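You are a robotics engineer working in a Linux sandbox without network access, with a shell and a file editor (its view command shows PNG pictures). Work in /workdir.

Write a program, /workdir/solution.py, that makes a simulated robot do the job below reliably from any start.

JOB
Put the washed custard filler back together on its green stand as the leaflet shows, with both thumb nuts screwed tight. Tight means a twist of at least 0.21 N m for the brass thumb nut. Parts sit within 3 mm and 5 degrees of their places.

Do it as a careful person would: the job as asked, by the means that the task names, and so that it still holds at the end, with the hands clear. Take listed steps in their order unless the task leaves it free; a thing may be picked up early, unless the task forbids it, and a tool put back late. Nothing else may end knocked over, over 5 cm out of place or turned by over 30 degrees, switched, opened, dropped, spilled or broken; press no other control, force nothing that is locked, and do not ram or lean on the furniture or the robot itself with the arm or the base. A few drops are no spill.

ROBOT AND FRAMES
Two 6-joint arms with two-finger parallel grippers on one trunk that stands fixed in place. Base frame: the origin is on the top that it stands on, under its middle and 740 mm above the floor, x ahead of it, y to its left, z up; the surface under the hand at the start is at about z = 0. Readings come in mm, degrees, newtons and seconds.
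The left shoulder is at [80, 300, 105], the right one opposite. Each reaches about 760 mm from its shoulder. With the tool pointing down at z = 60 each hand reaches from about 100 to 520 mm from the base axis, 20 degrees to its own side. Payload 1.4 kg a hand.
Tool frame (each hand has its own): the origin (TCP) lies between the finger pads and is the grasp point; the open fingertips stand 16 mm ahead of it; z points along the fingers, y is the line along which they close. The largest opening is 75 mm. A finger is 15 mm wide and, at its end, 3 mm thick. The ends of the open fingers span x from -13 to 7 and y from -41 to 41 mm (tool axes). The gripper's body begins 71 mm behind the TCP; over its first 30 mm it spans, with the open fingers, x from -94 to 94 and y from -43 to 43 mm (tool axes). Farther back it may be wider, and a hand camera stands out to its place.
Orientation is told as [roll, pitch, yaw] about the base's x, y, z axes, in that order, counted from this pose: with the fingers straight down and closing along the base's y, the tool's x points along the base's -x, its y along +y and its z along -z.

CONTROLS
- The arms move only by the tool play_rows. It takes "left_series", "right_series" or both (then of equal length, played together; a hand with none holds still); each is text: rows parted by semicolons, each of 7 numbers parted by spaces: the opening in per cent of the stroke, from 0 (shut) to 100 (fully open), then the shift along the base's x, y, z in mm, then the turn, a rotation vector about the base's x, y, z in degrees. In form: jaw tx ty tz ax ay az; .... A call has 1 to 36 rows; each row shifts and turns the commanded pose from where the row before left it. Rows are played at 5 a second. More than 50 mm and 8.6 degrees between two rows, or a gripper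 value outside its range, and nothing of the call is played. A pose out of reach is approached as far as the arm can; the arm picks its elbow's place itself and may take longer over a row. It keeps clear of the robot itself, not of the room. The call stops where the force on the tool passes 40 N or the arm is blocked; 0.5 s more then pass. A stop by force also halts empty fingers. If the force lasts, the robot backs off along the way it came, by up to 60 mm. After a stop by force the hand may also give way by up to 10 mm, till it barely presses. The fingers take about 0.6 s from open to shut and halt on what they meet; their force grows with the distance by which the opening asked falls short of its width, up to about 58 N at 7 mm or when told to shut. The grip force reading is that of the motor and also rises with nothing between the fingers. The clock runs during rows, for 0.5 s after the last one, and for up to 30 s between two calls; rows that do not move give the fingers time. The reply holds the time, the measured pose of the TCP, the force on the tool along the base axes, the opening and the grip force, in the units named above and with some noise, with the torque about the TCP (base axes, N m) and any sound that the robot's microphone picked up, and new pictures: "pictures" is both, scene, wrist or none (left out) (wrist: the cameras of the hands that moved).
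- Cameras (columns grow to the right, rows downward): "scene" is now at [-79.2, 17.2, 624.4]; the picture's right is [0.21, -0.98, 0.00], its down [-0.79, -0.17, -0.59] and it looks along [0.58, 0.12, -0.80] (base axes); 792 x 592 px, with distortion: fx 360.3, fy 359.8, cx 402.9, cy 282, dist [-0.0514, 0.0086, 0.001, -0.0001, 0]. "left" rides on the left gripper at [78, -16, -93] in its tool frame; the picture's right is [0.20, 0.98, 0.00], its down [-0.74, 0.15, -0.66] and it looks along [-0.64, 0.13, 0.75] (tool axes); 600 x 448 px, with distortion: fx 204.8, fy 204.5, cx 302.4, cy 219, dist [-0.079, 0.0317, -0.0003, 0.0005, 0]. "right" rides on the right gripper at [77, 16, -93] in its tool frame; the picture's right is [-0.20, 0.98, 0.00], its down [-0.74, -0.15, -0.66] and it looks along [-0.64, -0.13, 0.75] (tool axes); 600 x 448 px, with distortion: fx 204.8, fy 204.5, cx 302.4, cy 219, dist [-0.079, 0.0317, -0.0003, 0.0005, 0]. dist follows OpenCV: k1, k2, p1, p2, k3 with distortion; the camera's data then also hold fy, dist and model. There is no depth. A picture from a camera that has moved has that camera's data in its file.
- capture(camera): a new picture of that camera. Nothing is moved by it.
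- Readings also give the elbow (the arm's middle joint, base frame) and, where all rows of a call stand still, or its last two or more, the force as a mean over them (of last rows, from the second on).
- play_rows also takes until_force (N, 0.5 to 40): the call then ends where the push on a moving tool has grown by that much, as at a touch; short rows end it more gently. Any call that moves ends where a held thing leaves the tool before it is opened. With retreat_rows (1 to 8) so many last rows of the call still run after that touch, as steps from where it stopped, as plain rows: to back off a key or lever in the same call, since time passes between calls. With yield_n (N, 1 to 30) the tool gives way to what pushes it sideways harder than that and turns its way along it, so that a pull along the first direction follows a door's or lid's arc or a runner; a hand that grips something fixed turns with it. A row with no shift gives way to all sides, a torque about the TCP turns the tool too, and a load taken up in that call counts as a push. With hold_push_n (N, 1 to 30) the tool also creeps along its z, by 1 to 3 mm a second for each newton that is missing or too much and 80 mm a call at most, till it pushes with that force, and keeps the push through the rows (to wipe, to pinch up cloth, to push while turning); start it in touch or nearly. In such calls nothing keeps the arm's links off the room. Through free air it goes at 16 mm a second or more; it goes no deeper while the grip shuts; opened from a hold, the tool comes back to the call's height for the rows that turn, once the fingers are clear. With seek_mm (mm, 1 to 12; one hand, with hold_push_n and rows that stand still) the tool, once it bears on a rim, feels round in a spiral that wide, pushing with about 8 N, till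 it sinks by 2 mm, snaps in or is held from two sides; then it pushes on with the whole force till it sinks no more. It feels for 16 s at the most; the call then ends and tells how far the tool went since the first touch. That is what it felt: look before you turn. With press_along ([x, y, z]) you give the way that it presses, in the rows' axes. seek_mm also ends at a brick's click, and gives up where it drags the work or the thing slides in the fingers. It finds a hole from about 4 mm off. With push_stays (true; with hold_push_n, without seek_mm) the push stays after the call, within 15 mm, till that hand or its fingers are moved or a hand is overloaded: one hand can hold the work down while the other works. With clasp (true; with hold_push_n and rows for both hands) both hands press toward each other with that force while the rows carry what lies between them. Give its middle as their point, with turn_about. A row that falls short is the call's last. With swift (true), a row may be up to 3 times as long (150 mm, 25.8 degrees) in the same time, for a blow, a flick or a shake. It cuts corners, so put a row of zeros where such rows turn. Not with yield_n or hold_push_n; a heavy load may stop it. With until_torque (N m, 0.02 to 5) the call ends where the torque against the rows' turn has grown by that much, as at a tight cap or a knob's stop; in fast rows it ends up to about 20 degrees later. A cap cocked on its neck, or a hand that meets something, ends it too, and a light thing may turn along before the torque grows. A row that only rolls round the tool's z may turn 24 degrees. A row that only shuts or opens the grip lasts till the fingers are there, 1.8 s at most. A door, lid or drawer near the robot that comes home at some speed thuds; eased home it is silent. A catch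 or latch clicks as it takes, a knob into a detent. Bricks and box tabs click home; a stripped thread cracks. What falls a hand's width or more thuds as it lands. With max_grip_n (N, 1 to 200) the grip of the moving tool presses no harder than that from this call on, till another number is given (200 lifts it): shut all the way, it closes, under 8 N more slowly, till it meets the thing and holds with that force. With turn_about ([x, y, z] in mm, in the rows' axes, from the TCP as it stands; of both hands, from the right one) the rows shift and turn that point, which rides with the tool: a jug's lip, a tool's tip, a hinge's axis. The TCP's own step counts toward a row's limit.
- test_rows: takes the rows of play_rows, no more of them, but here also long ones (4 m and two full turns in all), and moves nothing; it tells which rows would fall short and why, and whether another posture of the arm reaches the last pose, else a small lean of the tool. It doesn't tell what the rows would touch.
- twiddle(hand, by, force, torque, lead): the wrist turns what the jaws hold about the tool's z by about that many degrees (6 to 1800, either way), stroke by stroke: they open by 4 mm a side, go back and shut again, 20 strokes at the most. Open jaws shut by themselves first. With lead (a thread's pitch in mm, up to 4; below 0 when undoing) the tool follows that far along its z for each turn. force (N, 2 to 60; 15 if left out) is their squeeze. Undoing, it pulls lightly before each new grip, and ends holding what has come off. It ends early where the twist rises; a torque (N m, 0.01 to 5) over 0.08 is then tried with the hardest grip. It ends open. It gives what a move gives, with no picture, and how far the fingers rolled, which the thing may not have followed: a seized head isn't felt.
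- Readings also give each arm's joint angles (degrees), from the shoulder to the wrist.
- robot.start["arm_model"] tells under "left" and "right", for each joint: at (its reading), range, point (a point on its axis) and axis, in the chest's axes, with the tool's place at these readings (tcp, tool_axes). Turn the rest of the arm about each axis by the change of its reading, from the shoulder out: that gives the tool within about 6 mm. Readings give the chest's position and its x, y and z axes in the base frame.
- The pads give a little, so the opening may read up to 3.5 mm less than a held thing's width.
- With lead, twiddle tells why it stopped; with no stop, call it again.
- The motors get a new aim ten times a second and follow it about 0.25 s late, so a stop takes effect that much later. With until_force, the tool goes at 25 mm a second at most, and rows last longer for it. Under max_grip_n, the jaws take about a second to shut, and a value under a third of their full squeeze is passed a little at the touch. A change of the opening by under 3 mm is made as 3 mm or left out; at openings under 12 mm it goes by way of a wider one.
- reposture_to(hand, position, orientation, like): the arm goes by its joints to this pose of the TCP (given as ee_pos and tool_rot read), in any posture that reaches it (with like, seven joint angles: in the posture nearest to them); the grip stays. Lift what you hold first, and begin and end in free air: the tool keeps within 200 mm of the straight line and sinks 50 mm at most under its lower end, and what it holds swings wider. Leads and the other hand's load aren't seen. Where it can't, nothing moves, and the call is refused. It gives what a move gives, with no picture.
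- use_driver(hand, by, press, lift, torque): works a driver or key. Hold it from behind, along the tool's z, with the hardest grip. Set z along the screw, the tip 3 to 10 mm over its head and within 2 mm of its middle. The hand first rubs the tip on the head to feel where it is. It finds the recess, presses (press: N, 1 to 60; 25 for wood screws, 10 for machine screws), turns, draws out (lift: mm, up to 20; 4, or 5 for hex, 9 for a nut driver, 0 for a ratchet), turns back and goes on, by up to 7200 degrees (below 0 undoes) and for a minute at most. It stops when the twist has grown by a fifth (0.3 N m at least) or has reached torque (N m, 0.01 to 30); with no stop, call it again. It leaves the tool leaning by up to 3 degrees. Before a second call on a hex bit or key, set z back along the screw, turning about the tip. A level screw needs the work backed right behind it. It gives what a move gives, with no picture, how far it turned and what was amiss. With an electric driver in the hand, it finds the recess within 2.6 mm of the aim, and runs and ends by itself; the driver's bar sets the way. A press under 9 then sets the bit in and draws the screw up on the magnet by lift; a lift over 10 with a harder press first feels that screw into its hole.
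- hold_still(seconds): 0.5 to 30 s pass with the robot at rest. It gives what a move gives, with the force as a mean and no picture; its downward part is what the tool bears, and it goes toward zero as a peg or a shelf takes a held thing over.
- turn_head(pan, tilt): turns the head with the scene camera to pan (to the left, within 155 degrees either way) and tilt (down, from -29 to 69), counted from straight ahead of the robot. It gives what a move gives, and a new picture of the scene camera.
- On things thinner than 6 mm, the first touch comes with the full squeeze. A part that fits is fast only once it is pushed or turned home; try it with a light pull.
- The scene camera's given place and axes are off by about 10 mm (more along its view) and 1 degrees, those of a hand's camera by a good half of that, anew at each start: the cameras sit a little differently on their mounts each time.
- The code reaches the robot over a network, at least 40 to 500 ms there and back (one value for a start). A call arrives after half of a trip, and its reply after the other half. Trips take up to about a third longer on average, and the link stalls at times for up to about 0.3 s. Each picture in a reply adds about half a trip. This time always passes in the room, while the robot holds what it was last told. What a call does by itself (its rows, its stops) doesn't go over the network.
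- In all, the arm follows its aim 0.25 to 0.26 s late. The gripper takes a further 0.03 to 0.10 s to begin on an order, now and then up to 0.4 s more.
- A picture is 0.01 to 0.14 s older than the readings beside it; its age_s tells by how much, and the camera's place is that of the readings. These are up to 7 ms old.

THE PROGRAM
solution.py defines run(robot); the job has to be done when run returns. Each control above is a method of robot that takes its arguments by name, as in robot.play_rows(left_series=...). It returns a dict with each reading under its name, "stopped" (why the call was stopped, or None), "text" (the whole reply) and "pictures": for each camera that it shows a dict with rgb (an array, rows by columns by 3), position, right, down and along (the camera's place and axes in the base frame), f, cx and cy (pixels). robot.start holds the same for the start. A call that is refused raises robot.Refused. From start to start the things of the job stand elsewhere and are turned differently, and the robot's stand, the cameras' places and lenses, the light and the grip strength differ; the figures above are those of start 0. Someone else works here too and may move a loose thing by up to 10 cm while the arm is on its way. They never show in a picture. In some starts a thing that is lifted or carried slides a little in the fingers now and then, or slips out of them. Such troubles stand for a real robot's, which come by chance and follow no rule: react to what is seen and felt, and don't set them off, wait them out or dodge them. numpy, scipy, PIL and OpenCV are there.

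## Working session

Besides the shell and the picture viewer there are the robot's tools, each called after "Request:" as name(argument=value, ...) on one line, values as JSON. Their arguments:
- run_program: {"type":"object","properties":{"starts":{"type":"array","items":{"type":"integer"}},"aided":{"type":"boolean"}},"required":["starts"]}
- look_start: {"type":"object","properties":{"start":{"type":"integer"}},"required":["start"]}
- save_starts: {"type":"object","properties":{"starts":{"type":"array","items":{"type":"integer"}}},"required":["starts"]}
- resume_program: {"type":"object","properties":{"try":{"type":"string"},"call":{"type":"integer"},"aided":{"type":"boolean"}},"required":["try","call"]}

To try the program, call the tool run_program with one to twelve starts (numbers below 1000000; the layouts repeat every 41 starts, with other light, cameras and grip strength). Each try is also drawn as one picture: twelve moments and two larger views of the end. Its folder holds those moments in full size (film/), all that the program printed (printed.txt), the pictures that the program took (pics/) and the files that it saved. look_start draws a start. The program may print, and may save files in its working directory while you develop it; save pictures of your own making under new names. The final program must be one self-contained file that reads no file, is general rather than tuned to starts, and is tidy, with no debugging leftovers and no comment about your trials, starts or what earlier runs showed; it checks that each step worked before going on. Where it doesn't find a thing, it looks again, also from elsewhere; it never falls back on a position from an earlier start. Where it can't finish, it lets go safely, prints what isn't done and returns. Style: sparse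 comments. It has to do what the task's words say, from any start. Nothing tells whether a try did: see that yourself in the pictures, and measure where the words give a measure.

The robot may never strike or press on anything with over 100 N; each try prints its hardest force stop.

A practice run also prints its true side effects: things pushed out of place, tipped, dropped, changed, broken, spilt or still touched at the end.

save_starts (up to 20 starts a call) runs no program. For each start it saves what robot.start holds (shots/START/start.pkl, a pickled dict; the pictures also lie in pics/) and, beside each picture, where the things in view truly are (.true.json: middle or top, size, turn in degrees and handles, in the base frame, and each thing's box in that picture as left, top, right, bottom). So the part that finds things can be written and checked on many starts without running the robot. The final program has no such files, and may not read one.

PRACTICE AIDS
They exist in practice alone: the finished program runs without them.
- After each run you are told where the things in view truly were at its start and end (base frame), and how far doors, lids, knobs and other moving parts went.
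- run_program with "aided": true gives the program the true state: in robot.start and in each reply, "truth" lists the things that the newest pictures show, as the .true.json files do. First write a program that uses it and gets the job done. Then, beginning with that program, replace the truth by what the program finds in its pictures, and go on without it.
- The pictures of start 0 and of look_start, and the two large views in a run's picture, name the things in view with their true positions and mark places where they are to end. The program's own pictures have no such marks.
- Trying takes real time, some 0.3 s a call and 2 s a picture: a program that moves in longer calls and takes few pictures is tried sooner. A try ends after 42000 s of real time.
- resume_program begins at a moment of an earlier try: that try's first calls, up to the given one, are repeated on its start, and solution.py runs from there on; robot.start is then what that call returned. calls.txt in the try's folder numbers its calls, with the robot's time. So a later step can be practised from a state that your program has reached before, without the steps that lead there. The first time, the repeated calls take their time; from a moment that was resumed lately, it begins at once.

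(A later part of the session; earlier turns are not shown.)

```bash
cd /workdir && ls && wc -l src/*.py && ls -d */ | head -50
```

```text
__pycache__
acc.py
acc2.py
all.sh
ba.py
base.py
body.py
build.py
cal.py
cal2.py
crop.py
crop2.py
dbg.py
det.py
det2.py
det2s.py
drift.py
ed.py
fitkin.py
g1.py
g2.py
g3.py
g4.py
g5.py
g6.py
g7.py
g8.py
geo.py
grip.pkl
guard_d.pkl
guard_in.pkl
kin.py
last.sh
lib.py
log.sh
mont.py
mv.py
nutatt.py
off.py
pics
plays.py
pn.py
prof.py
prof2.py
prof3.py
prof4.py
pt.py
py
runs
seat.py
seat_s.py
sfm.py
shots
sim.py
solution.py
src
src_old43
src_old49
src_old50
src_old54
src_old55
start0
t1.py
t2.py
t3.py
t4.py
t5.py
t6.py
tab.py
tr.py
views0.pkl
vis.py
why.py
   191 src/dev.py
   125 src/p1_geo.py
   200 src/p2_shapes.py
   260 src/p3_vision.py
   329 src/p4_rig.py
   336 src/p5_world.py
   337 src/p6_plan.py
   703 src/p7_job.py
     5 src/x0.py
    22 src/x1.py
    45 src/x2.py
     8 src/x3.py
  2561 total
__pycache__/
pics/
runs/
shots/
src/
src_old43/
src_old49/
src_old50/
src_old54/
src_old55/
start0/
```

```bash
cd /workdir && cat src/p7*.py
```

```text
# ---------------------------------------------------------------- moving and looking

class Lost(Trouble):
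    pass


class Worker:
    """Takes the arms through free air, one at a time, and finds things."""

    def __init__(self, robot):
        self.robot, self.world = robot, World(robot)
        self.arms, self.calibration = self.world.arms, self.world.calibration

    def holds(self, arm):
        return arm.held is not None and abs(arm.opening + 1.5 - width(arm.held.kind, arm.grip)) < 6

    def check_hold(self, arm):
        if arm.held and not self.holds(arm):
            raise Lost(f'the {arm.held.kind} is not in the fingers')

    def move(self, arm, path, **options):
        ran = arm.follow(path, **options)
        self.check_hold(arm)
        if not ran:
            raise Trouble(f'the {arm.name} arm was stopped: {arm.reply["stopped"] or "it fell short"}')

    def travel(self, arm, goal, margin=25., **options):
        if not arm.room(goal) > -3:
            raise Trouble('a place is out of reach')
        arm.trim[:] = 0
        if abs(goal - arm.angles()).max() > .3:
            planner = max((Planner(self.world, arm, guard=guard) for guard in (ROOMY, SNUG)),
                          key=lambda option: min(option.gap(q, arm.span(), 4) for q in (arm.angles(), goal)))
            self.move(arm, arm.swing(planner.route(goal, margin)), **options)

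    def slide(self, arm, M, step=8., **options):
        self.move(arm, arm.straight(arm.tool(), M, step), **options)

    def hover(self, arm, M, tolerance):
        self.travel(arm, arm.run_up(arm.eased(shifted(M, 6 * UP), 2 * LEAN))[0], 15)
        arm.settle(arm.eased(M, 2 * LEAN), tolerance, tries=2, picture=True)

    def rise(self, arm, height, kind=None, **options):
        for up in np.linspace(height, 5, 5):
            M = arm.eased(shifted(arm.tool(), up * UP), LEAN + up / 6, PAD, kind in STRIPS)
            if arm.room(arm.solve(M)) > -1:
                arm.shift(M, 6, **options)
                break
        self.check_hold(arm)

    def back_off(self, arm):
        """Gets clear of the robot's body, whose guard lets the hand go only some ways."""
        roomy, snug = (Planner(self.world, arm, guard=guard) for guard in (ROOMY, SNUG))
        least = min(snug.gap(arm.angles(), arm.span()), 4) - 1
        ways = [arm.solve(arm.eased(shifted(arm.tool(), d), LEAN)) for d in box((-25, 0, 25), (-25, 0, 25), (10, 40))]
        for q in sorted((q for q in ways if arm.room(q) > 0), key=lambda q: -roomy.gap(q, arm.span(), 60)):
            if snug.gap(q, arm.span()) > least and arm.allowed([q], arm.span()):
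                return arm.play(arm.aims([q]), 1)

    def park(self, arm):
        if not parked(arm):
            self.travel(arm, PARK)

    def take_turn(self, arm):
        self.park(self.arms[arm is self.arms[0]])

    def overview(self, pan=8, tilt=53):
        reply = self.robot.turn_head(pan=pan, tilt=tilt)
        for arm in self.arms:
            arm.read(reply)
        return self.world.scene_view(reply['pictures']['scene'])

    def look(self, arm):
        view = self.world.wrist_view(arm)
        view.gauged = self.world.gauge(view)
        return view

    def peek(self, arm, points, earlier, margin=25., **options):
        """Looks at the points from a new side."""
        self.take_turn(arm)
        earlier.append(Planner(self.world, arm).vantage(points, earlier, margin + 5, **options))
        self.travel(arm, earlier[-1], margin, picture=True)
        return self.look(arm)

    def outlooks(self, near):
        """Views of the table from more and more places, those near a point first."""
        for arm in self.arms:
            if not parked(arm):
                yield self.look(arm)
                self.park(arm)
        for pan, tilt in (8, 53), (40, 58), (-25, 58):
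            yield self.overview(pan, tilt)
        regions = [(130, 500), (130, 100), (130, -450), *product((300, 500), (520, 300, 80, -140, -360))]
        for x, y in sorted(regions, key=lambda region: length(region - near[:2])):
            try:
                yield self.peek(self.arms[y < 0], box((x - 90, x, x + 90), (y - 100, y, y + 100), [15]), [], 35,
                                distances=(220, 400))
            except Trouble as trouble:
                print(trouble)

    def seek(self, enough, most=None):
        """Looks for missing parts till enough of them are known."""
        world = self.world
        if not enough():
            near = [part.middle() for part in world.parts if part.doubted] or [np.array([200, 500])]
            for view in islice(self.outlooks(near[-1]), most):
                world.scan(view)
                if enough():
                    break
            else:
                world.ghosts *= bool(most)
        world.unsettled = False
        return enough()

    def survey(self):
        """Finds the stand, gauges both arms on it, and then finds the parts."""
        world = self.world
        for arm in self.arms:
            world.gauge_gripper(arm)
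        world.find_stand(world.scene_view(self.robot.start['pictures']['scene']))
        for arm in self.arms:
            self.move(arm, arm.swing([arm.angles(), arm.angles() - [0, 30, 0, 0, 0, 0], PARK]))
        for pan in 8, 30, -15:
            view = self.overview(pan)
            if world.has_stand and world.gauge(view) or world.find_stand(view):
                break
        else:
            raise Trouble('the stand is not to be seen')
        world.find_leaflet(view)
        world.scan(view)
        points = apply(self.calibration.stand(), [*box((-55, 55), (-140, 0, 140), [8]), *box([0], STUDS, (SHELF, STUD_TOP))])
        views = []
        for arm in self.arms:
            tried, good = [], 0
            while good < 5 and len(tried) < 9:
                try:
                    views.append(self.peek(arm, points, tried, 45 if good < 2 else 25))
                    good += views[-1].gauged
                except Trouble as trouble:
                    print(trouble)
                    tried.append(arm.angles())
            self.park(arm)
        world.parts, world.fixtures = [], {}
        view = self.overview()
        world.gauge(view)
        world.find_leaflet(view)
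        world.scan(view)
        for view in views:
            world.review(view)
            world.scan(view)
        self.seek(lambda: not world.missing())


# ---------------------------------------------------------------- the job

STEPS = {'gasket': (0,), 'nozzle': STATIONS, 'valve': STATIONS, 'barrel': STATIONS, 'plate': (0,), 'nut': STUDS,
         'piston': STATIONS, 'bar': (0,)}
GUIDES = {'gasket': STUDS, 'plate': STUDS, 'bar': STATIONS}
PUSH_FITS = ('nozzle', 'piston', 'bar')
FORCES = {'piston': 30, 'bar': 16}
GIVE = .19
TWIST = .5


class Screwer:
    """Turns a nut that sits on its stud, stroke by stroke."""

    OPEN = FITS['nut'].width + 14

    def __init__(self, job, nut):
        self.job, self.nut = job, nut
        seat = job.calibration.stand() @ pose([0, nut.seat[1, 3], CLAMPED])
        plans = [(arm, *plan_strokes(job.world, arm, nut, seat)) for arm in job.arms]
        self.arm, self.sweep, self.tilt, self.yaw = max(plans, key=lambda p: p[1] and p[1] + 35 * (not parked(p[0])))
        if not self.sweep:
            raise Trouble('a nut cannot be turned')
        arm = self.arm
        job.take_turn(arm)
        arm.jaw = self.OPEN
        job.hover(arm, self.at(0, 20), 1.2)
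        job.look(arm)
        arm.shift(self.at(0), 3)

    def at(self, angle, higher=0.):
        _, y, z = self.nut.seat[:3, 3]
        place = pose([0, y, max(z - PITCH * angle / 360, CLAMPED) + higher])
        return self.job.calibration.stand() @ place @ holding('nut', self.yaw - angle, self.tilt)

    def arc(self, start, end, step=7):
        t = np.linspace(0, 1, int(abs(end - start) / step) + 2)[1:]
        angles = start + (end - start) * (t + t * t * (3 - 2 * t)) / 2
        return self.arm.solve(np.array([self.at(angle) for angle in angles]))

    def angle(self):
        return max(-offset(self.arm.tool(), self.at(0))[5], 0)

    def grip(self, force):
        """Opens, turns back and takes the nut anew."""
        arm = self.arm
        if not arm.jaw:
            self.job.move(arm, self.arc(self.angle(), 0, 12), still=2, jaw=self.OPEN, swift=True)
        arm.play(still=1, jaw=0, max_grip_n=force)
        if abs(arm.opening + 1.5 - FITS['nut'].width) > 5:
            self.leave()
            raise Trouble('the nut is not between the fingers')

    def count(self):
        angle = self.angle()
        self.nut.seat = shifted(self.nut.seat, -PITCH * angle / 360 * UP)
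        return angle

    def run_down(self, lowest):
        """Turns lightly till the nut is so low or bears; tells whether it bears."""
        arm, bears = self.arm, False
        while not bears and self.nut.seat[2, 3] > lowest + .08:
            self.grip(25)
            end = min(self.sweep, (self.nut.seat[2, 3] - lowest) / PITCH * 360)
            if self.nut.seat[2, 3] > CLAMPED + .8:
                arm.play(arm.aims(self.arc(0, end, 12), 1), 1, swift=True)
            else:
                arm.play(arm.aims(self.arc(0, end, 6), 1), 1, until_torque=.15)
            bears = 'torque' in str(arm.reply['stopped']) or arm.moment[2] > .22 or self.angle() < end / 4
            if bears:
                arm.relax()
            self.count()
        return bears

    def tighten(self):
        """Turns with the full grip till the twist is reached; returns how far that took."""
        arm, turned = self.arm, 0.
        while turned < 720:
            self.grip(200)
            aim, twist, most = 0., 0., 0.
            while aim < self.sweep and twist < TWIST and twist > most - .15:
                aim += 2 if twist > .2 else 5
                arm.play(arm.aims(self.arc(aim - 1, aim), 1), 1)
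                twist = arm.moment[2]
                most = max(most, twist)
            arm.relax()
            turned += max(self.count(), 1)
            if most > .8 * TWIST:
                return turned
            turned += 30
        raise Trouble('a nut does not come tight')

    def leave(self):
        """Lets go and makes sure that the nut stands as low as its turns say."""
        job, nut = self.job, self.nut
        self.arm.set_jaw(self.OPEN)
        job.calibration.loosen(.4, .15)
        job.rise(self.arm, 26, picture=True)
        seat, counted = pose([0, nut.seat[1, 3], CLAMPED]), nut.seat[2, 3] - CLAMPED
        proud = job.on_seat(self.arm, nut, seat)
        if proud is None:
            job.world.doubt(nut)
            raise Trouble('the nut is not on its stud')
        if proud > max(counted, 0) + 2.5:
            nut.seat = shifted(seat, min(proud, FITS['nut'].seat - CLAMPED) * UP)
            raise Trouble('the nut has not gone down as far as it was turned')


class Job(Worker):
    def __init__(self, robot):
        super().__init__(robot)
        self.clamped = False

    def placed(self, kind):
        return [part for part in self.world.parts if part.kind == kind and part.home]

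    def free(self, kind):
        taken = [part.seat[1, 3] for part in self.placed(kind)]
        return [y for y in STEPS[kind] if y not in taken]

    def loose(self, kind):
        return [part for part in self.world.parts if part.kind == kind and part.loose()]

    def goal(self, kind, y):
        """The poses in which a part can be let go at a station, and how far it comes down onto them."""
        fit = FITS[kind]
        return self.calibration.stand() @ settings(kind, pose([0, y, fit.release])), fit.entry - fit.release + 12

    def overlook(self, arm, part, M):
        """Takes the hand high over its grasp M, leaned or shifted outward as far as that takes, or else to
        some other place from which it sees the part."""
        planner, outward = Planner(self.world, arm), arm.outward(M[:3, 3])
        height = max(125 - M[2, 3], part.over(M) + 45)
        for out, more, higher in product((0, 25, 50), range(0, 50, 5), (0, 25, 60, -25)):
            over = shifted(M, (height + higher) * UP + out * outward)
            q = arm.solve(arm.leaned(over[None], more, PAD, False)[0])
            if arm.room(q) > 0 and planner.gap(q, arm.jaw) > 8:
                return self.travel(arm, q, picture=True)
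        q = planner.vantage(apply(part.pose, part.shape.corners), (), 15, (140, 260))
        self.travel(arm, q, 15, picture=True)

    def sight(self, arm, part, sigma):
        view = self.look(arm)
        if not (self.world.refine(view, part, sigma) or self.world.refine(view, part, 14)):
            self.world.ghosts.append((part.kind, part.middle()))
            self.world.doubt(part)
            raise Trouble(f'the {part.kind} is not where it was')
        return view

    def plan(self, part, places, rise, arms=None):
        plan = plan_move(self.world, part, places, rise, arms)
        if not plan.arm:
            raise Trouble(f'the {part.kind} cannot be taken as planned')
        return plan

    def reach_for(self, arm, part, grasp):
        """Brings the open fingers round a part after a last look at it; returns their pose in its frame."""
        part.failed.append(grasp)
        hold = inverse(part.pose) @ grasp
        self.hover(arm, shifted(grasp, (part.over(grasp) + 15) * UP), 1.8)
        self.sight(arm, part, 2)
        if length(offset(part.pose @ hold, grasp)) > 12:
            part.failed.pop()
            raise Trouble(f'the {part.kind} has shifted')
        self.slide(arm, shifted(part.pose @ hold, 6 * UP), 5, still=0)
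        arm.settle(part.pose @ hold, 1.1)
        return hold

    def pick(self, part, places, rise):
        """Takes a loose part so that it can be brought to one of the places; returns the arm."""
        world, kind = self.world, part.kind
        _, arm, grasp, arm.jaw = self.plan(part, places, rise)
        self.take_turn(arm)
        part.failed.append(grasp)
        self.overlook(arm, part, grasp)
        part.failed.pop()
        view = self.sight(arm, part, 8)
        world.review(view)
        world.scan(view)
        _, _, grasp, arm.jaw = self.plan(part, places, rise, [arm])
        hold = self.reach_for(arm, part, grasp)
        arm.set_jaw(0, FITS[kind].squeeze)
        arm.held, arm.grip, part.arm = part, inverse(arm.tool()) @ part.pose, arm
        arm.grip[1, 3] -= apply(arm.grip @ hold, PAD)[1]
        arm.taken, part.origin = arm.grip, part.pose
        self.check_hold(arm)
        foot = part.origin[2, 3]
        self.rise(arm, 40 if foot < 60 else max(FITS[kind].entry + 12 - foot, 25), kind)
        part.failed = []
        return arm

    def release(self, arm):
        part = arm.held
        part.pose = arm.tool() @ arm.grip
        arm.relax()
        arm.set_jaw(width(part.kind, arm.grip) + 12)
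        part.arm = arm.held = None
        self.calibration.loosen(.4, .15)
        if sideways(arm.tool()):
            arm.shift(arm.tool() @ BACK, 6)
        self.rise(arm, max(part.over(arm.tool()), 0) + 22, part.kind, picture=True)
< truncated lines 357-383 >
...lf.pick(part, stops, 40), chain([stops], rests(self.world, part)))
                return True
        return False

    def clear_away(self, part, other):
        near = Obstacles([(other.shape, other.pose)])
        return self.relay(part, lambda stops: near.gap([(part.shape, stops[0])], 46, False) > 45)

    def tug(self, part, plan, way):
        _, arm, pinch, arm.jaw = plan
        self.take_turn(arm)
        self.overlook(arm, part, pinch)
        self.reach_for(arm, part, pinch)
        arm.set_jaw(0, 15)
        arm.shift(shifted(arm.tool(), 40 * way + 3 * UP), 4)
        arm.set_jaw(plan.opening)
        part.pose, part.failed = shifted(part.pose, 40 * way), []
        self.rise(arm, 40)

    def make_way(self, part, places, rise):
        """Moves a part to where it can be taken in a way that suits its place, or else into the open, or
        else moves what hinders it."""
        world = self.world
        if movable(world, part):
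            if self.relay(part, lambda stops: onward(world, part, stops, places, rise)) or self.clear_away(part, part):
                return
        elif tug := plan_tug(world, part):
            return self.tug(part, *tug)
        other = hindrance(world, part, places, rise)
        part.failed = []
        if not (other and self.clear_away(other, part)):
            world.doubt(part)
            raise Trouble(f'no way to bring the {part.kind}')

    def uncover(self, kind):
        """Moves a strip that may lie on a missing part."""
        for part in chain(*map(self.loose, STRIPS[::-1])):
            if part.origin is None and self.clear_away(part, part):
                return
        raise Trouble(f'a {kind} is not to be found')

    def aimed(self, arm, place, height):
        """The tool's pose that holds the part over a place on the stand with its foot at a height."""
        M = self.calibration.stand() @ shifted(place, (height - place[2, 3]) * UP) @ inverse(arm.grip)
        return arm.eased(M, LEAN + 2, arm.grip[:3, 3], arm.held.kind in STRIPS)

    def foot(self, arm):
        return inverse(self.calibration.stand()) @ arm.tool() @ arm.grip

    def inspect(self, arm):
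        """Checks the held part, and measures it if the last move took a picture."""
        self.check_hold(arm)
        if arm.name in arm.reply.get('pictures', {}):
            self.world.weigh(self.look(arm), arm)

    def arrive(self, arm, seat):
        """Brings the held part over its seat. A strip would hide the stand, so it stops beside it first."""
        kind, planner = arm.held.kind, Planner(self.world, arm)
        height = max(FITS[kind].entry + 14, 124)
        if kind in STRIPS:
            stops = [arm.solve(self.aimed(arm, shifted(seat, [x, 0, 0]), height)) for x in (-65, 65)]
            stops = [q for q in stops if arm.room(q) > 1 and planner.gap(q, arm.span()) > 15]
            for q in sorted(stops, key=lambda q: length(q - arm.angles())):
                self.travel(arm, q, picture=True)
                self.inspect(arm)
        self.travel(arm, arm.solve(self.aimed(arm, seat, height)), picture=True)
        self.inspect(arm)

    def enter(self, arm, seat):
        """Starts the held part on its guides and returns where they are, or None. Each miss makes the
        places near it less likely, and the next try goes to the likeliest."""
        kind = arm.held.kind
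        fit, guides = FITS[kind], box([0], GUIDES.get(kind, [0]), [0])
        asides = RNG.normal(0, [1, 1, 0, 0, 0, .25], (200, 6)) * (1 + fit.catch) / 2
        asides = np.vstack([np.zeros(6), asides, -asides])
        spots = np.array([apply(nudge(seat, d), guides)[:, :2] for d in asides])
        hits, odds = np.exp(-(length(spots[:, None] - spots).max(2) / fit.catch) ** 2), np.ones(len(asides))
        place, depth = seat, 7.5 if kind in (*STRIPS, 'nut') else 10
        for _ in range(14):
            over = self.aimed(arm, place, fit.entry + 5)
            arm.settle(over, .8 + fit.catch / 3, 2)
            path = [*arm.approach(over), *arm.straight(over, self.aimed(arm, place, fit.entry - depth), 2)]
            arm.play(arm.aims(path), 1, picture=kind in STRIPS)
            self.inspect(arm)
            at = apply(self.foot(arm), guides)
            inside, near = at[:, 2] < fit.entry - depth + 4.5, length(spots - at[:, :2]) < fit.catch
            odds *= np.where((near | ~inside).all(1), 1, .15)
            if inside.all():
                return nudge(seat, odds @ asides / odds.sum())
            odds *= np.where(near.all(1), .3, 1)
            place = nudge(seat, asides[(hits @ odds).argmax()])
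            self.rise(arm, fit.entry + 7 - at[:, 2].min(), kind, picture=True)
            self.inspect(arm)
        return None

    def lower(self, arm, place):
        """Lowers the held part on its guides, swaying it where it passes the threads or sticks."""
        kind, stalls = arm.held.kind, 0
        height, threaded = FITS[kind].release, GUIDES.get(kind) == STUDS
        z = self.foot(arm)[2, 3]
        while z > height + 1.5 and stalls < (5 if threaded else 2):
            if stalls or threaded and z > THREAD_END - 4:
                goal, start = max(z - 10, height - 2), RNG.uniform(0, 360)
                tools = [self.aimed(arm, shifted(place, 2.5 * np.sin(6 * np.pi * t) * about(2, start + 180 * t)[0]),
                                    z + t * (goal - z)) for t in np.linspace(0, 1, 25)[1:]]
                arm.play(arm.aims(arm.solve(np.array(tools))), 1, picture=threaded)
                self.inspect(arm)
            else:
                goal = max(z - 18, height)
                arm.shift(self.aimed(arm, place, goal), 3)
            before, z = z, self.foot(arm)[2, 3]
            stalls = stalls + 1 if z > (before + goal) / 2 else 0

    def push(self, arm, home, most):
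        """Pushes down to the tool pose home, harder while nothing gives; tells whether it got there."""
        force = 4
        left = arm.tool()[2, 3] - home[2, 3]
        while force <= most:
            path = arm.solve(np.array([shifted(home, max(left - ahead, 0) * UP) for ahead in (2, 3, 4)]))
            arm.play(arm.aims(path, [force - 2, force - 1, force]), 1)
            before, left = left, arm.tool()[2, 3] - home[2, 3] + GIVE * max(force - 10, 0)
            if left > before - 1:
                if left < (1.2 if force > 8 else 0):
                    return True
                force += 4
        return False

    def press(self, part, seat):
        """Pushes a part home, gripped so that it stays straight; returns the arm. A piston that is nearly
        down is pushed by its collar instead, which also sets it upright."""
        kind, proud, opening = part.kind, part.seat[2, 3] - seat[2, 3], FITS[part.kind].width + 12
        options = [(cost, M) for cost, tools in grasps(Part(kind, self.calibration.stand() @ seat)) for M in tools]
        costs, tools = map(np.array, zip(*options))
        for arm in sorted(self.arms, key=parked):
            k = Planner(self.world, arm, [part], PARK).best(tools, opening, proud + 15, kind, 2 * costs)[1]
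            if k is not None:
                break
        else:
            raise Trouble(f'the {kind} cannot be pressed')
        self.take_turn(arm)
        arm.jaw, home = opening, shifted(tools[k], 1.5 * UP)
        grasp = shifted(home, proud * UP)
        self.hover(arm, shifted(grasp, (part.over(grasp) + 10) * UP), 2)
        arm.settle(grasp, 1.)
        if kind == 'piston' and proud < 5:
            self.push(arm, shifted(home, -8 * UP), 24)
        else:
            arm.set_jaw(0)
            self.push(arm, home, 36)
        arm.relax()
        arm.set_jaw(opening)
        self.rise(arm, part.over(grasp) + proud + 15, kind, picture=True)
        return arm

    def on_seat(self, arm, part, seat):
        """How far the part stands above its seat, by up to three looks; None if it is not there."""
        view, tried, heights = self.look(arm), [arm.angles()], []
        while True:
            found = self.world.seated(view, part, seat, FITS[part.kind].entry + 3 - seat[2, 3])
            heights += [] if found is None else [found[2, 3] - seat[2, 3]]
            if heights and (heights[-1] < 2 or heights[-1] > 4 and part.kind in PUSH_FITS) or len(tried) == 3:
                return min(heights, default=None)
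            view = self.peek(arm, apply(self.calibration.stand() @ seat, part.shape.corners), tried, 15,
                             distances=(130, 220))

    def verify(self, arm, part):
        """Makes sure that a part which was let go at its station is home."""
        seat = shifted(part.seat, (FITS[part.kind].seat - part.seat[2, 3]) * UP)
        for presses in range(3):
            proud = self.on_seat(arm, part, seat)
            if proud is None:
                self.world.doubt(part)
                raise Trouble(f'the {part.kind} is not in its place')
            if proud < (2 if part.kind in PUSH_FITS and not presses else 2.8):
                part.seat, part.home = seat, True
                return
            part.seat = shifted(seat, proud * UP)
            if part.kind not in PUSH_FITS:
                part.pose, part.seat = self.calibration.stand() @ part.seat, None
                break
            arm = self.press(part, seat)
        raise Trouble(f'the {part.kind} is not right down')

    def insert(self, arm, seat):
        """Takes the held part down its guides; tells whether the fingers may open."""
        kind = arm.held.kind
        fit = FITS[kind]
        try:
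            place = self.enter(arm, seat)
            if place is None:
                return False
            if kind in FORCES:
                self.push(arm, self.aimed(arm, place, fit.seat), FORCES[kind])
            else:
                self.lower(arm, place)
        except Lost as lost:
            print(lost)
            return True
        return self.foot(arm)[2, 3] < max(fit.entry - 9, fit.release + 4.5)

    def mount(self, arm, stations):
        """Puts the held part on the first of the stations that its grip allows."""
        part, kind = arm.held, arm.held.kind
        for y in stations:
            k = Planner(self.world, arm).setting(kind, arm.grip, *self.goal(kind, y))[1]
            if k is not None:
                break
        else:
            return self.set_aside(arm)
        seat = settings(kind, pose([0, y, FITS[kind].seat]))[k]
        self.arrive(arm, seat)
        if not self.insert(arm, seat):
            self.rise(arm, 20, kind)
            self.set_aside(arm)
            for piston in self.placed('piston') * (kind == 'bar'):
                self.press(piston, piston.seat)
            raise Trouble(f'the {kind} does not go in')
        part.seat = seat
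        self.release(arm)
        self.verify(arm, part)

    def install(self, kind):
        """Does the next thing that brings a part of this kind nearer its place."""
        world, free = self.world, self.free(kind)
        for arm in self.arms:
            if arm.held:
                return self.mount(arm, free) if arm.held.kind == kind else self.set_aside(arm)
        for part in world.parts:
            if part.seat is not None and not part.home:
                return self.verify(min(self.arms, key=parked), part)
        if world.unsettled:
            self.seek(lambda: not any(part.doubted for part in world.parts), 7)
        if not self.seek(lambda: self.loose(kind)):
            return self.uncover(kind)
        loose = self.loose(kind)
        costs = {(part, y): plan_move(world, part, *self.goal(kind, y)).cost for part in loose for y in free}
        order = min(permutations(free), key=lambda ys: sum(min(costs[pair], 200) for pair in zip(loose, ys)))
        part, y = min(zip(loose, order), key=costs.get)
        if costs[part, y] == np.inf:
            return self.make_way(part, *self.goal(kind, y))
        self.mount(self.pick(part, *self.goal(kind, y)), [y, *free])

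    def clamp(self):
        """Screws both nuts down evenly, since one alone would tip the plate, and tightens them in turn."""
        nuts = self.placed('nut')
        for nut, lowest in zip(nuts, (CLAMPED + .4, CLAMPED - 2)):
            screwer = Screwer(self, nut)
            screwer.run_down(lowest)
            screwer.leave()
        for count in range(8):
            screwer = Screwer(self, nuts[count % 2])
            turned = screwer.tighten()
            screwer.leave()
            if count > 1 and turned < 15:
                self.clamped = True
                return
        raise Trouble('the nuts keep turning')

    def recover(self):
        """Frees the hands after something went wrong."""
        for arm in self.arms:
            if not parked(arm):
                guarded = 'would meet' in arm.reply.get('text', '')
                arm.relax()
                if arm.held and not self.holds(arm):
                    part = arm.held
                    self.release(arm)
                    self.world.doubt(part)
                    continue
                if not arm.held and arm.jaw < arm.opening - 3:
                    arm.set_jaw(min(arm.opening + 14, 75))
                if guarded:
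                    self.back_off(arm)
                if Planner(self.world, arm).gap(arm.angles(), arm.opening) < 12:
                    self.rise(arm, 35, arm.held and arm.held.kind)

    def persist(self, action, done, tries):
        troubled = False
        for _ in range(tries):
            try:
                if troubled:
                    self.recover()
                troubled = False
                action()
            except (Trouble, self.robot.Refused) as trouble:
                print(trouble)
                troubled = True
            if done():
                return
        raise Trouble('too many tries have failed')

    def fill(self, kind):
        def advance():
            return self.install(kind) if self.free(kind) else self.clamp()

        self.persist(advance, lambda: not self.free(kind) and (self.clamped or kind != 'nut'), 8 + 3 * len(STEPS[kind]))

    def withdraw(self):
        for arm in self.arms:
            if arm.held:
                self.put_down(arm, chain([arm.held.origin[None]], rests(self.world, arm.held)))
            self.park(arm)

    def undone(self):
        left = [f'{len(self.free(kind))} x {kind} not in place' for kind in STEPS if self.free(kind)]
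        return left + ['nuts not tight'] * (not self.clamped)


def run(robot):
    job = Job(robot)
    try:
        job.survey()
        for kind in STEPS:
            job.fill(kind)
    except (Trouble, robot.Refused) as trouble:
        print('Giving up:', trouble)
    try:
        job.persist(job.withdraw, lambda: all(map(parked, job.arms)), 3)
    except Trouble:
        print('Not done: the hands are not clear')
    print('Not done: ' + ', '.join(job.undone()) if job.undone() else 'The filler is together and both nuts are tight.')
```

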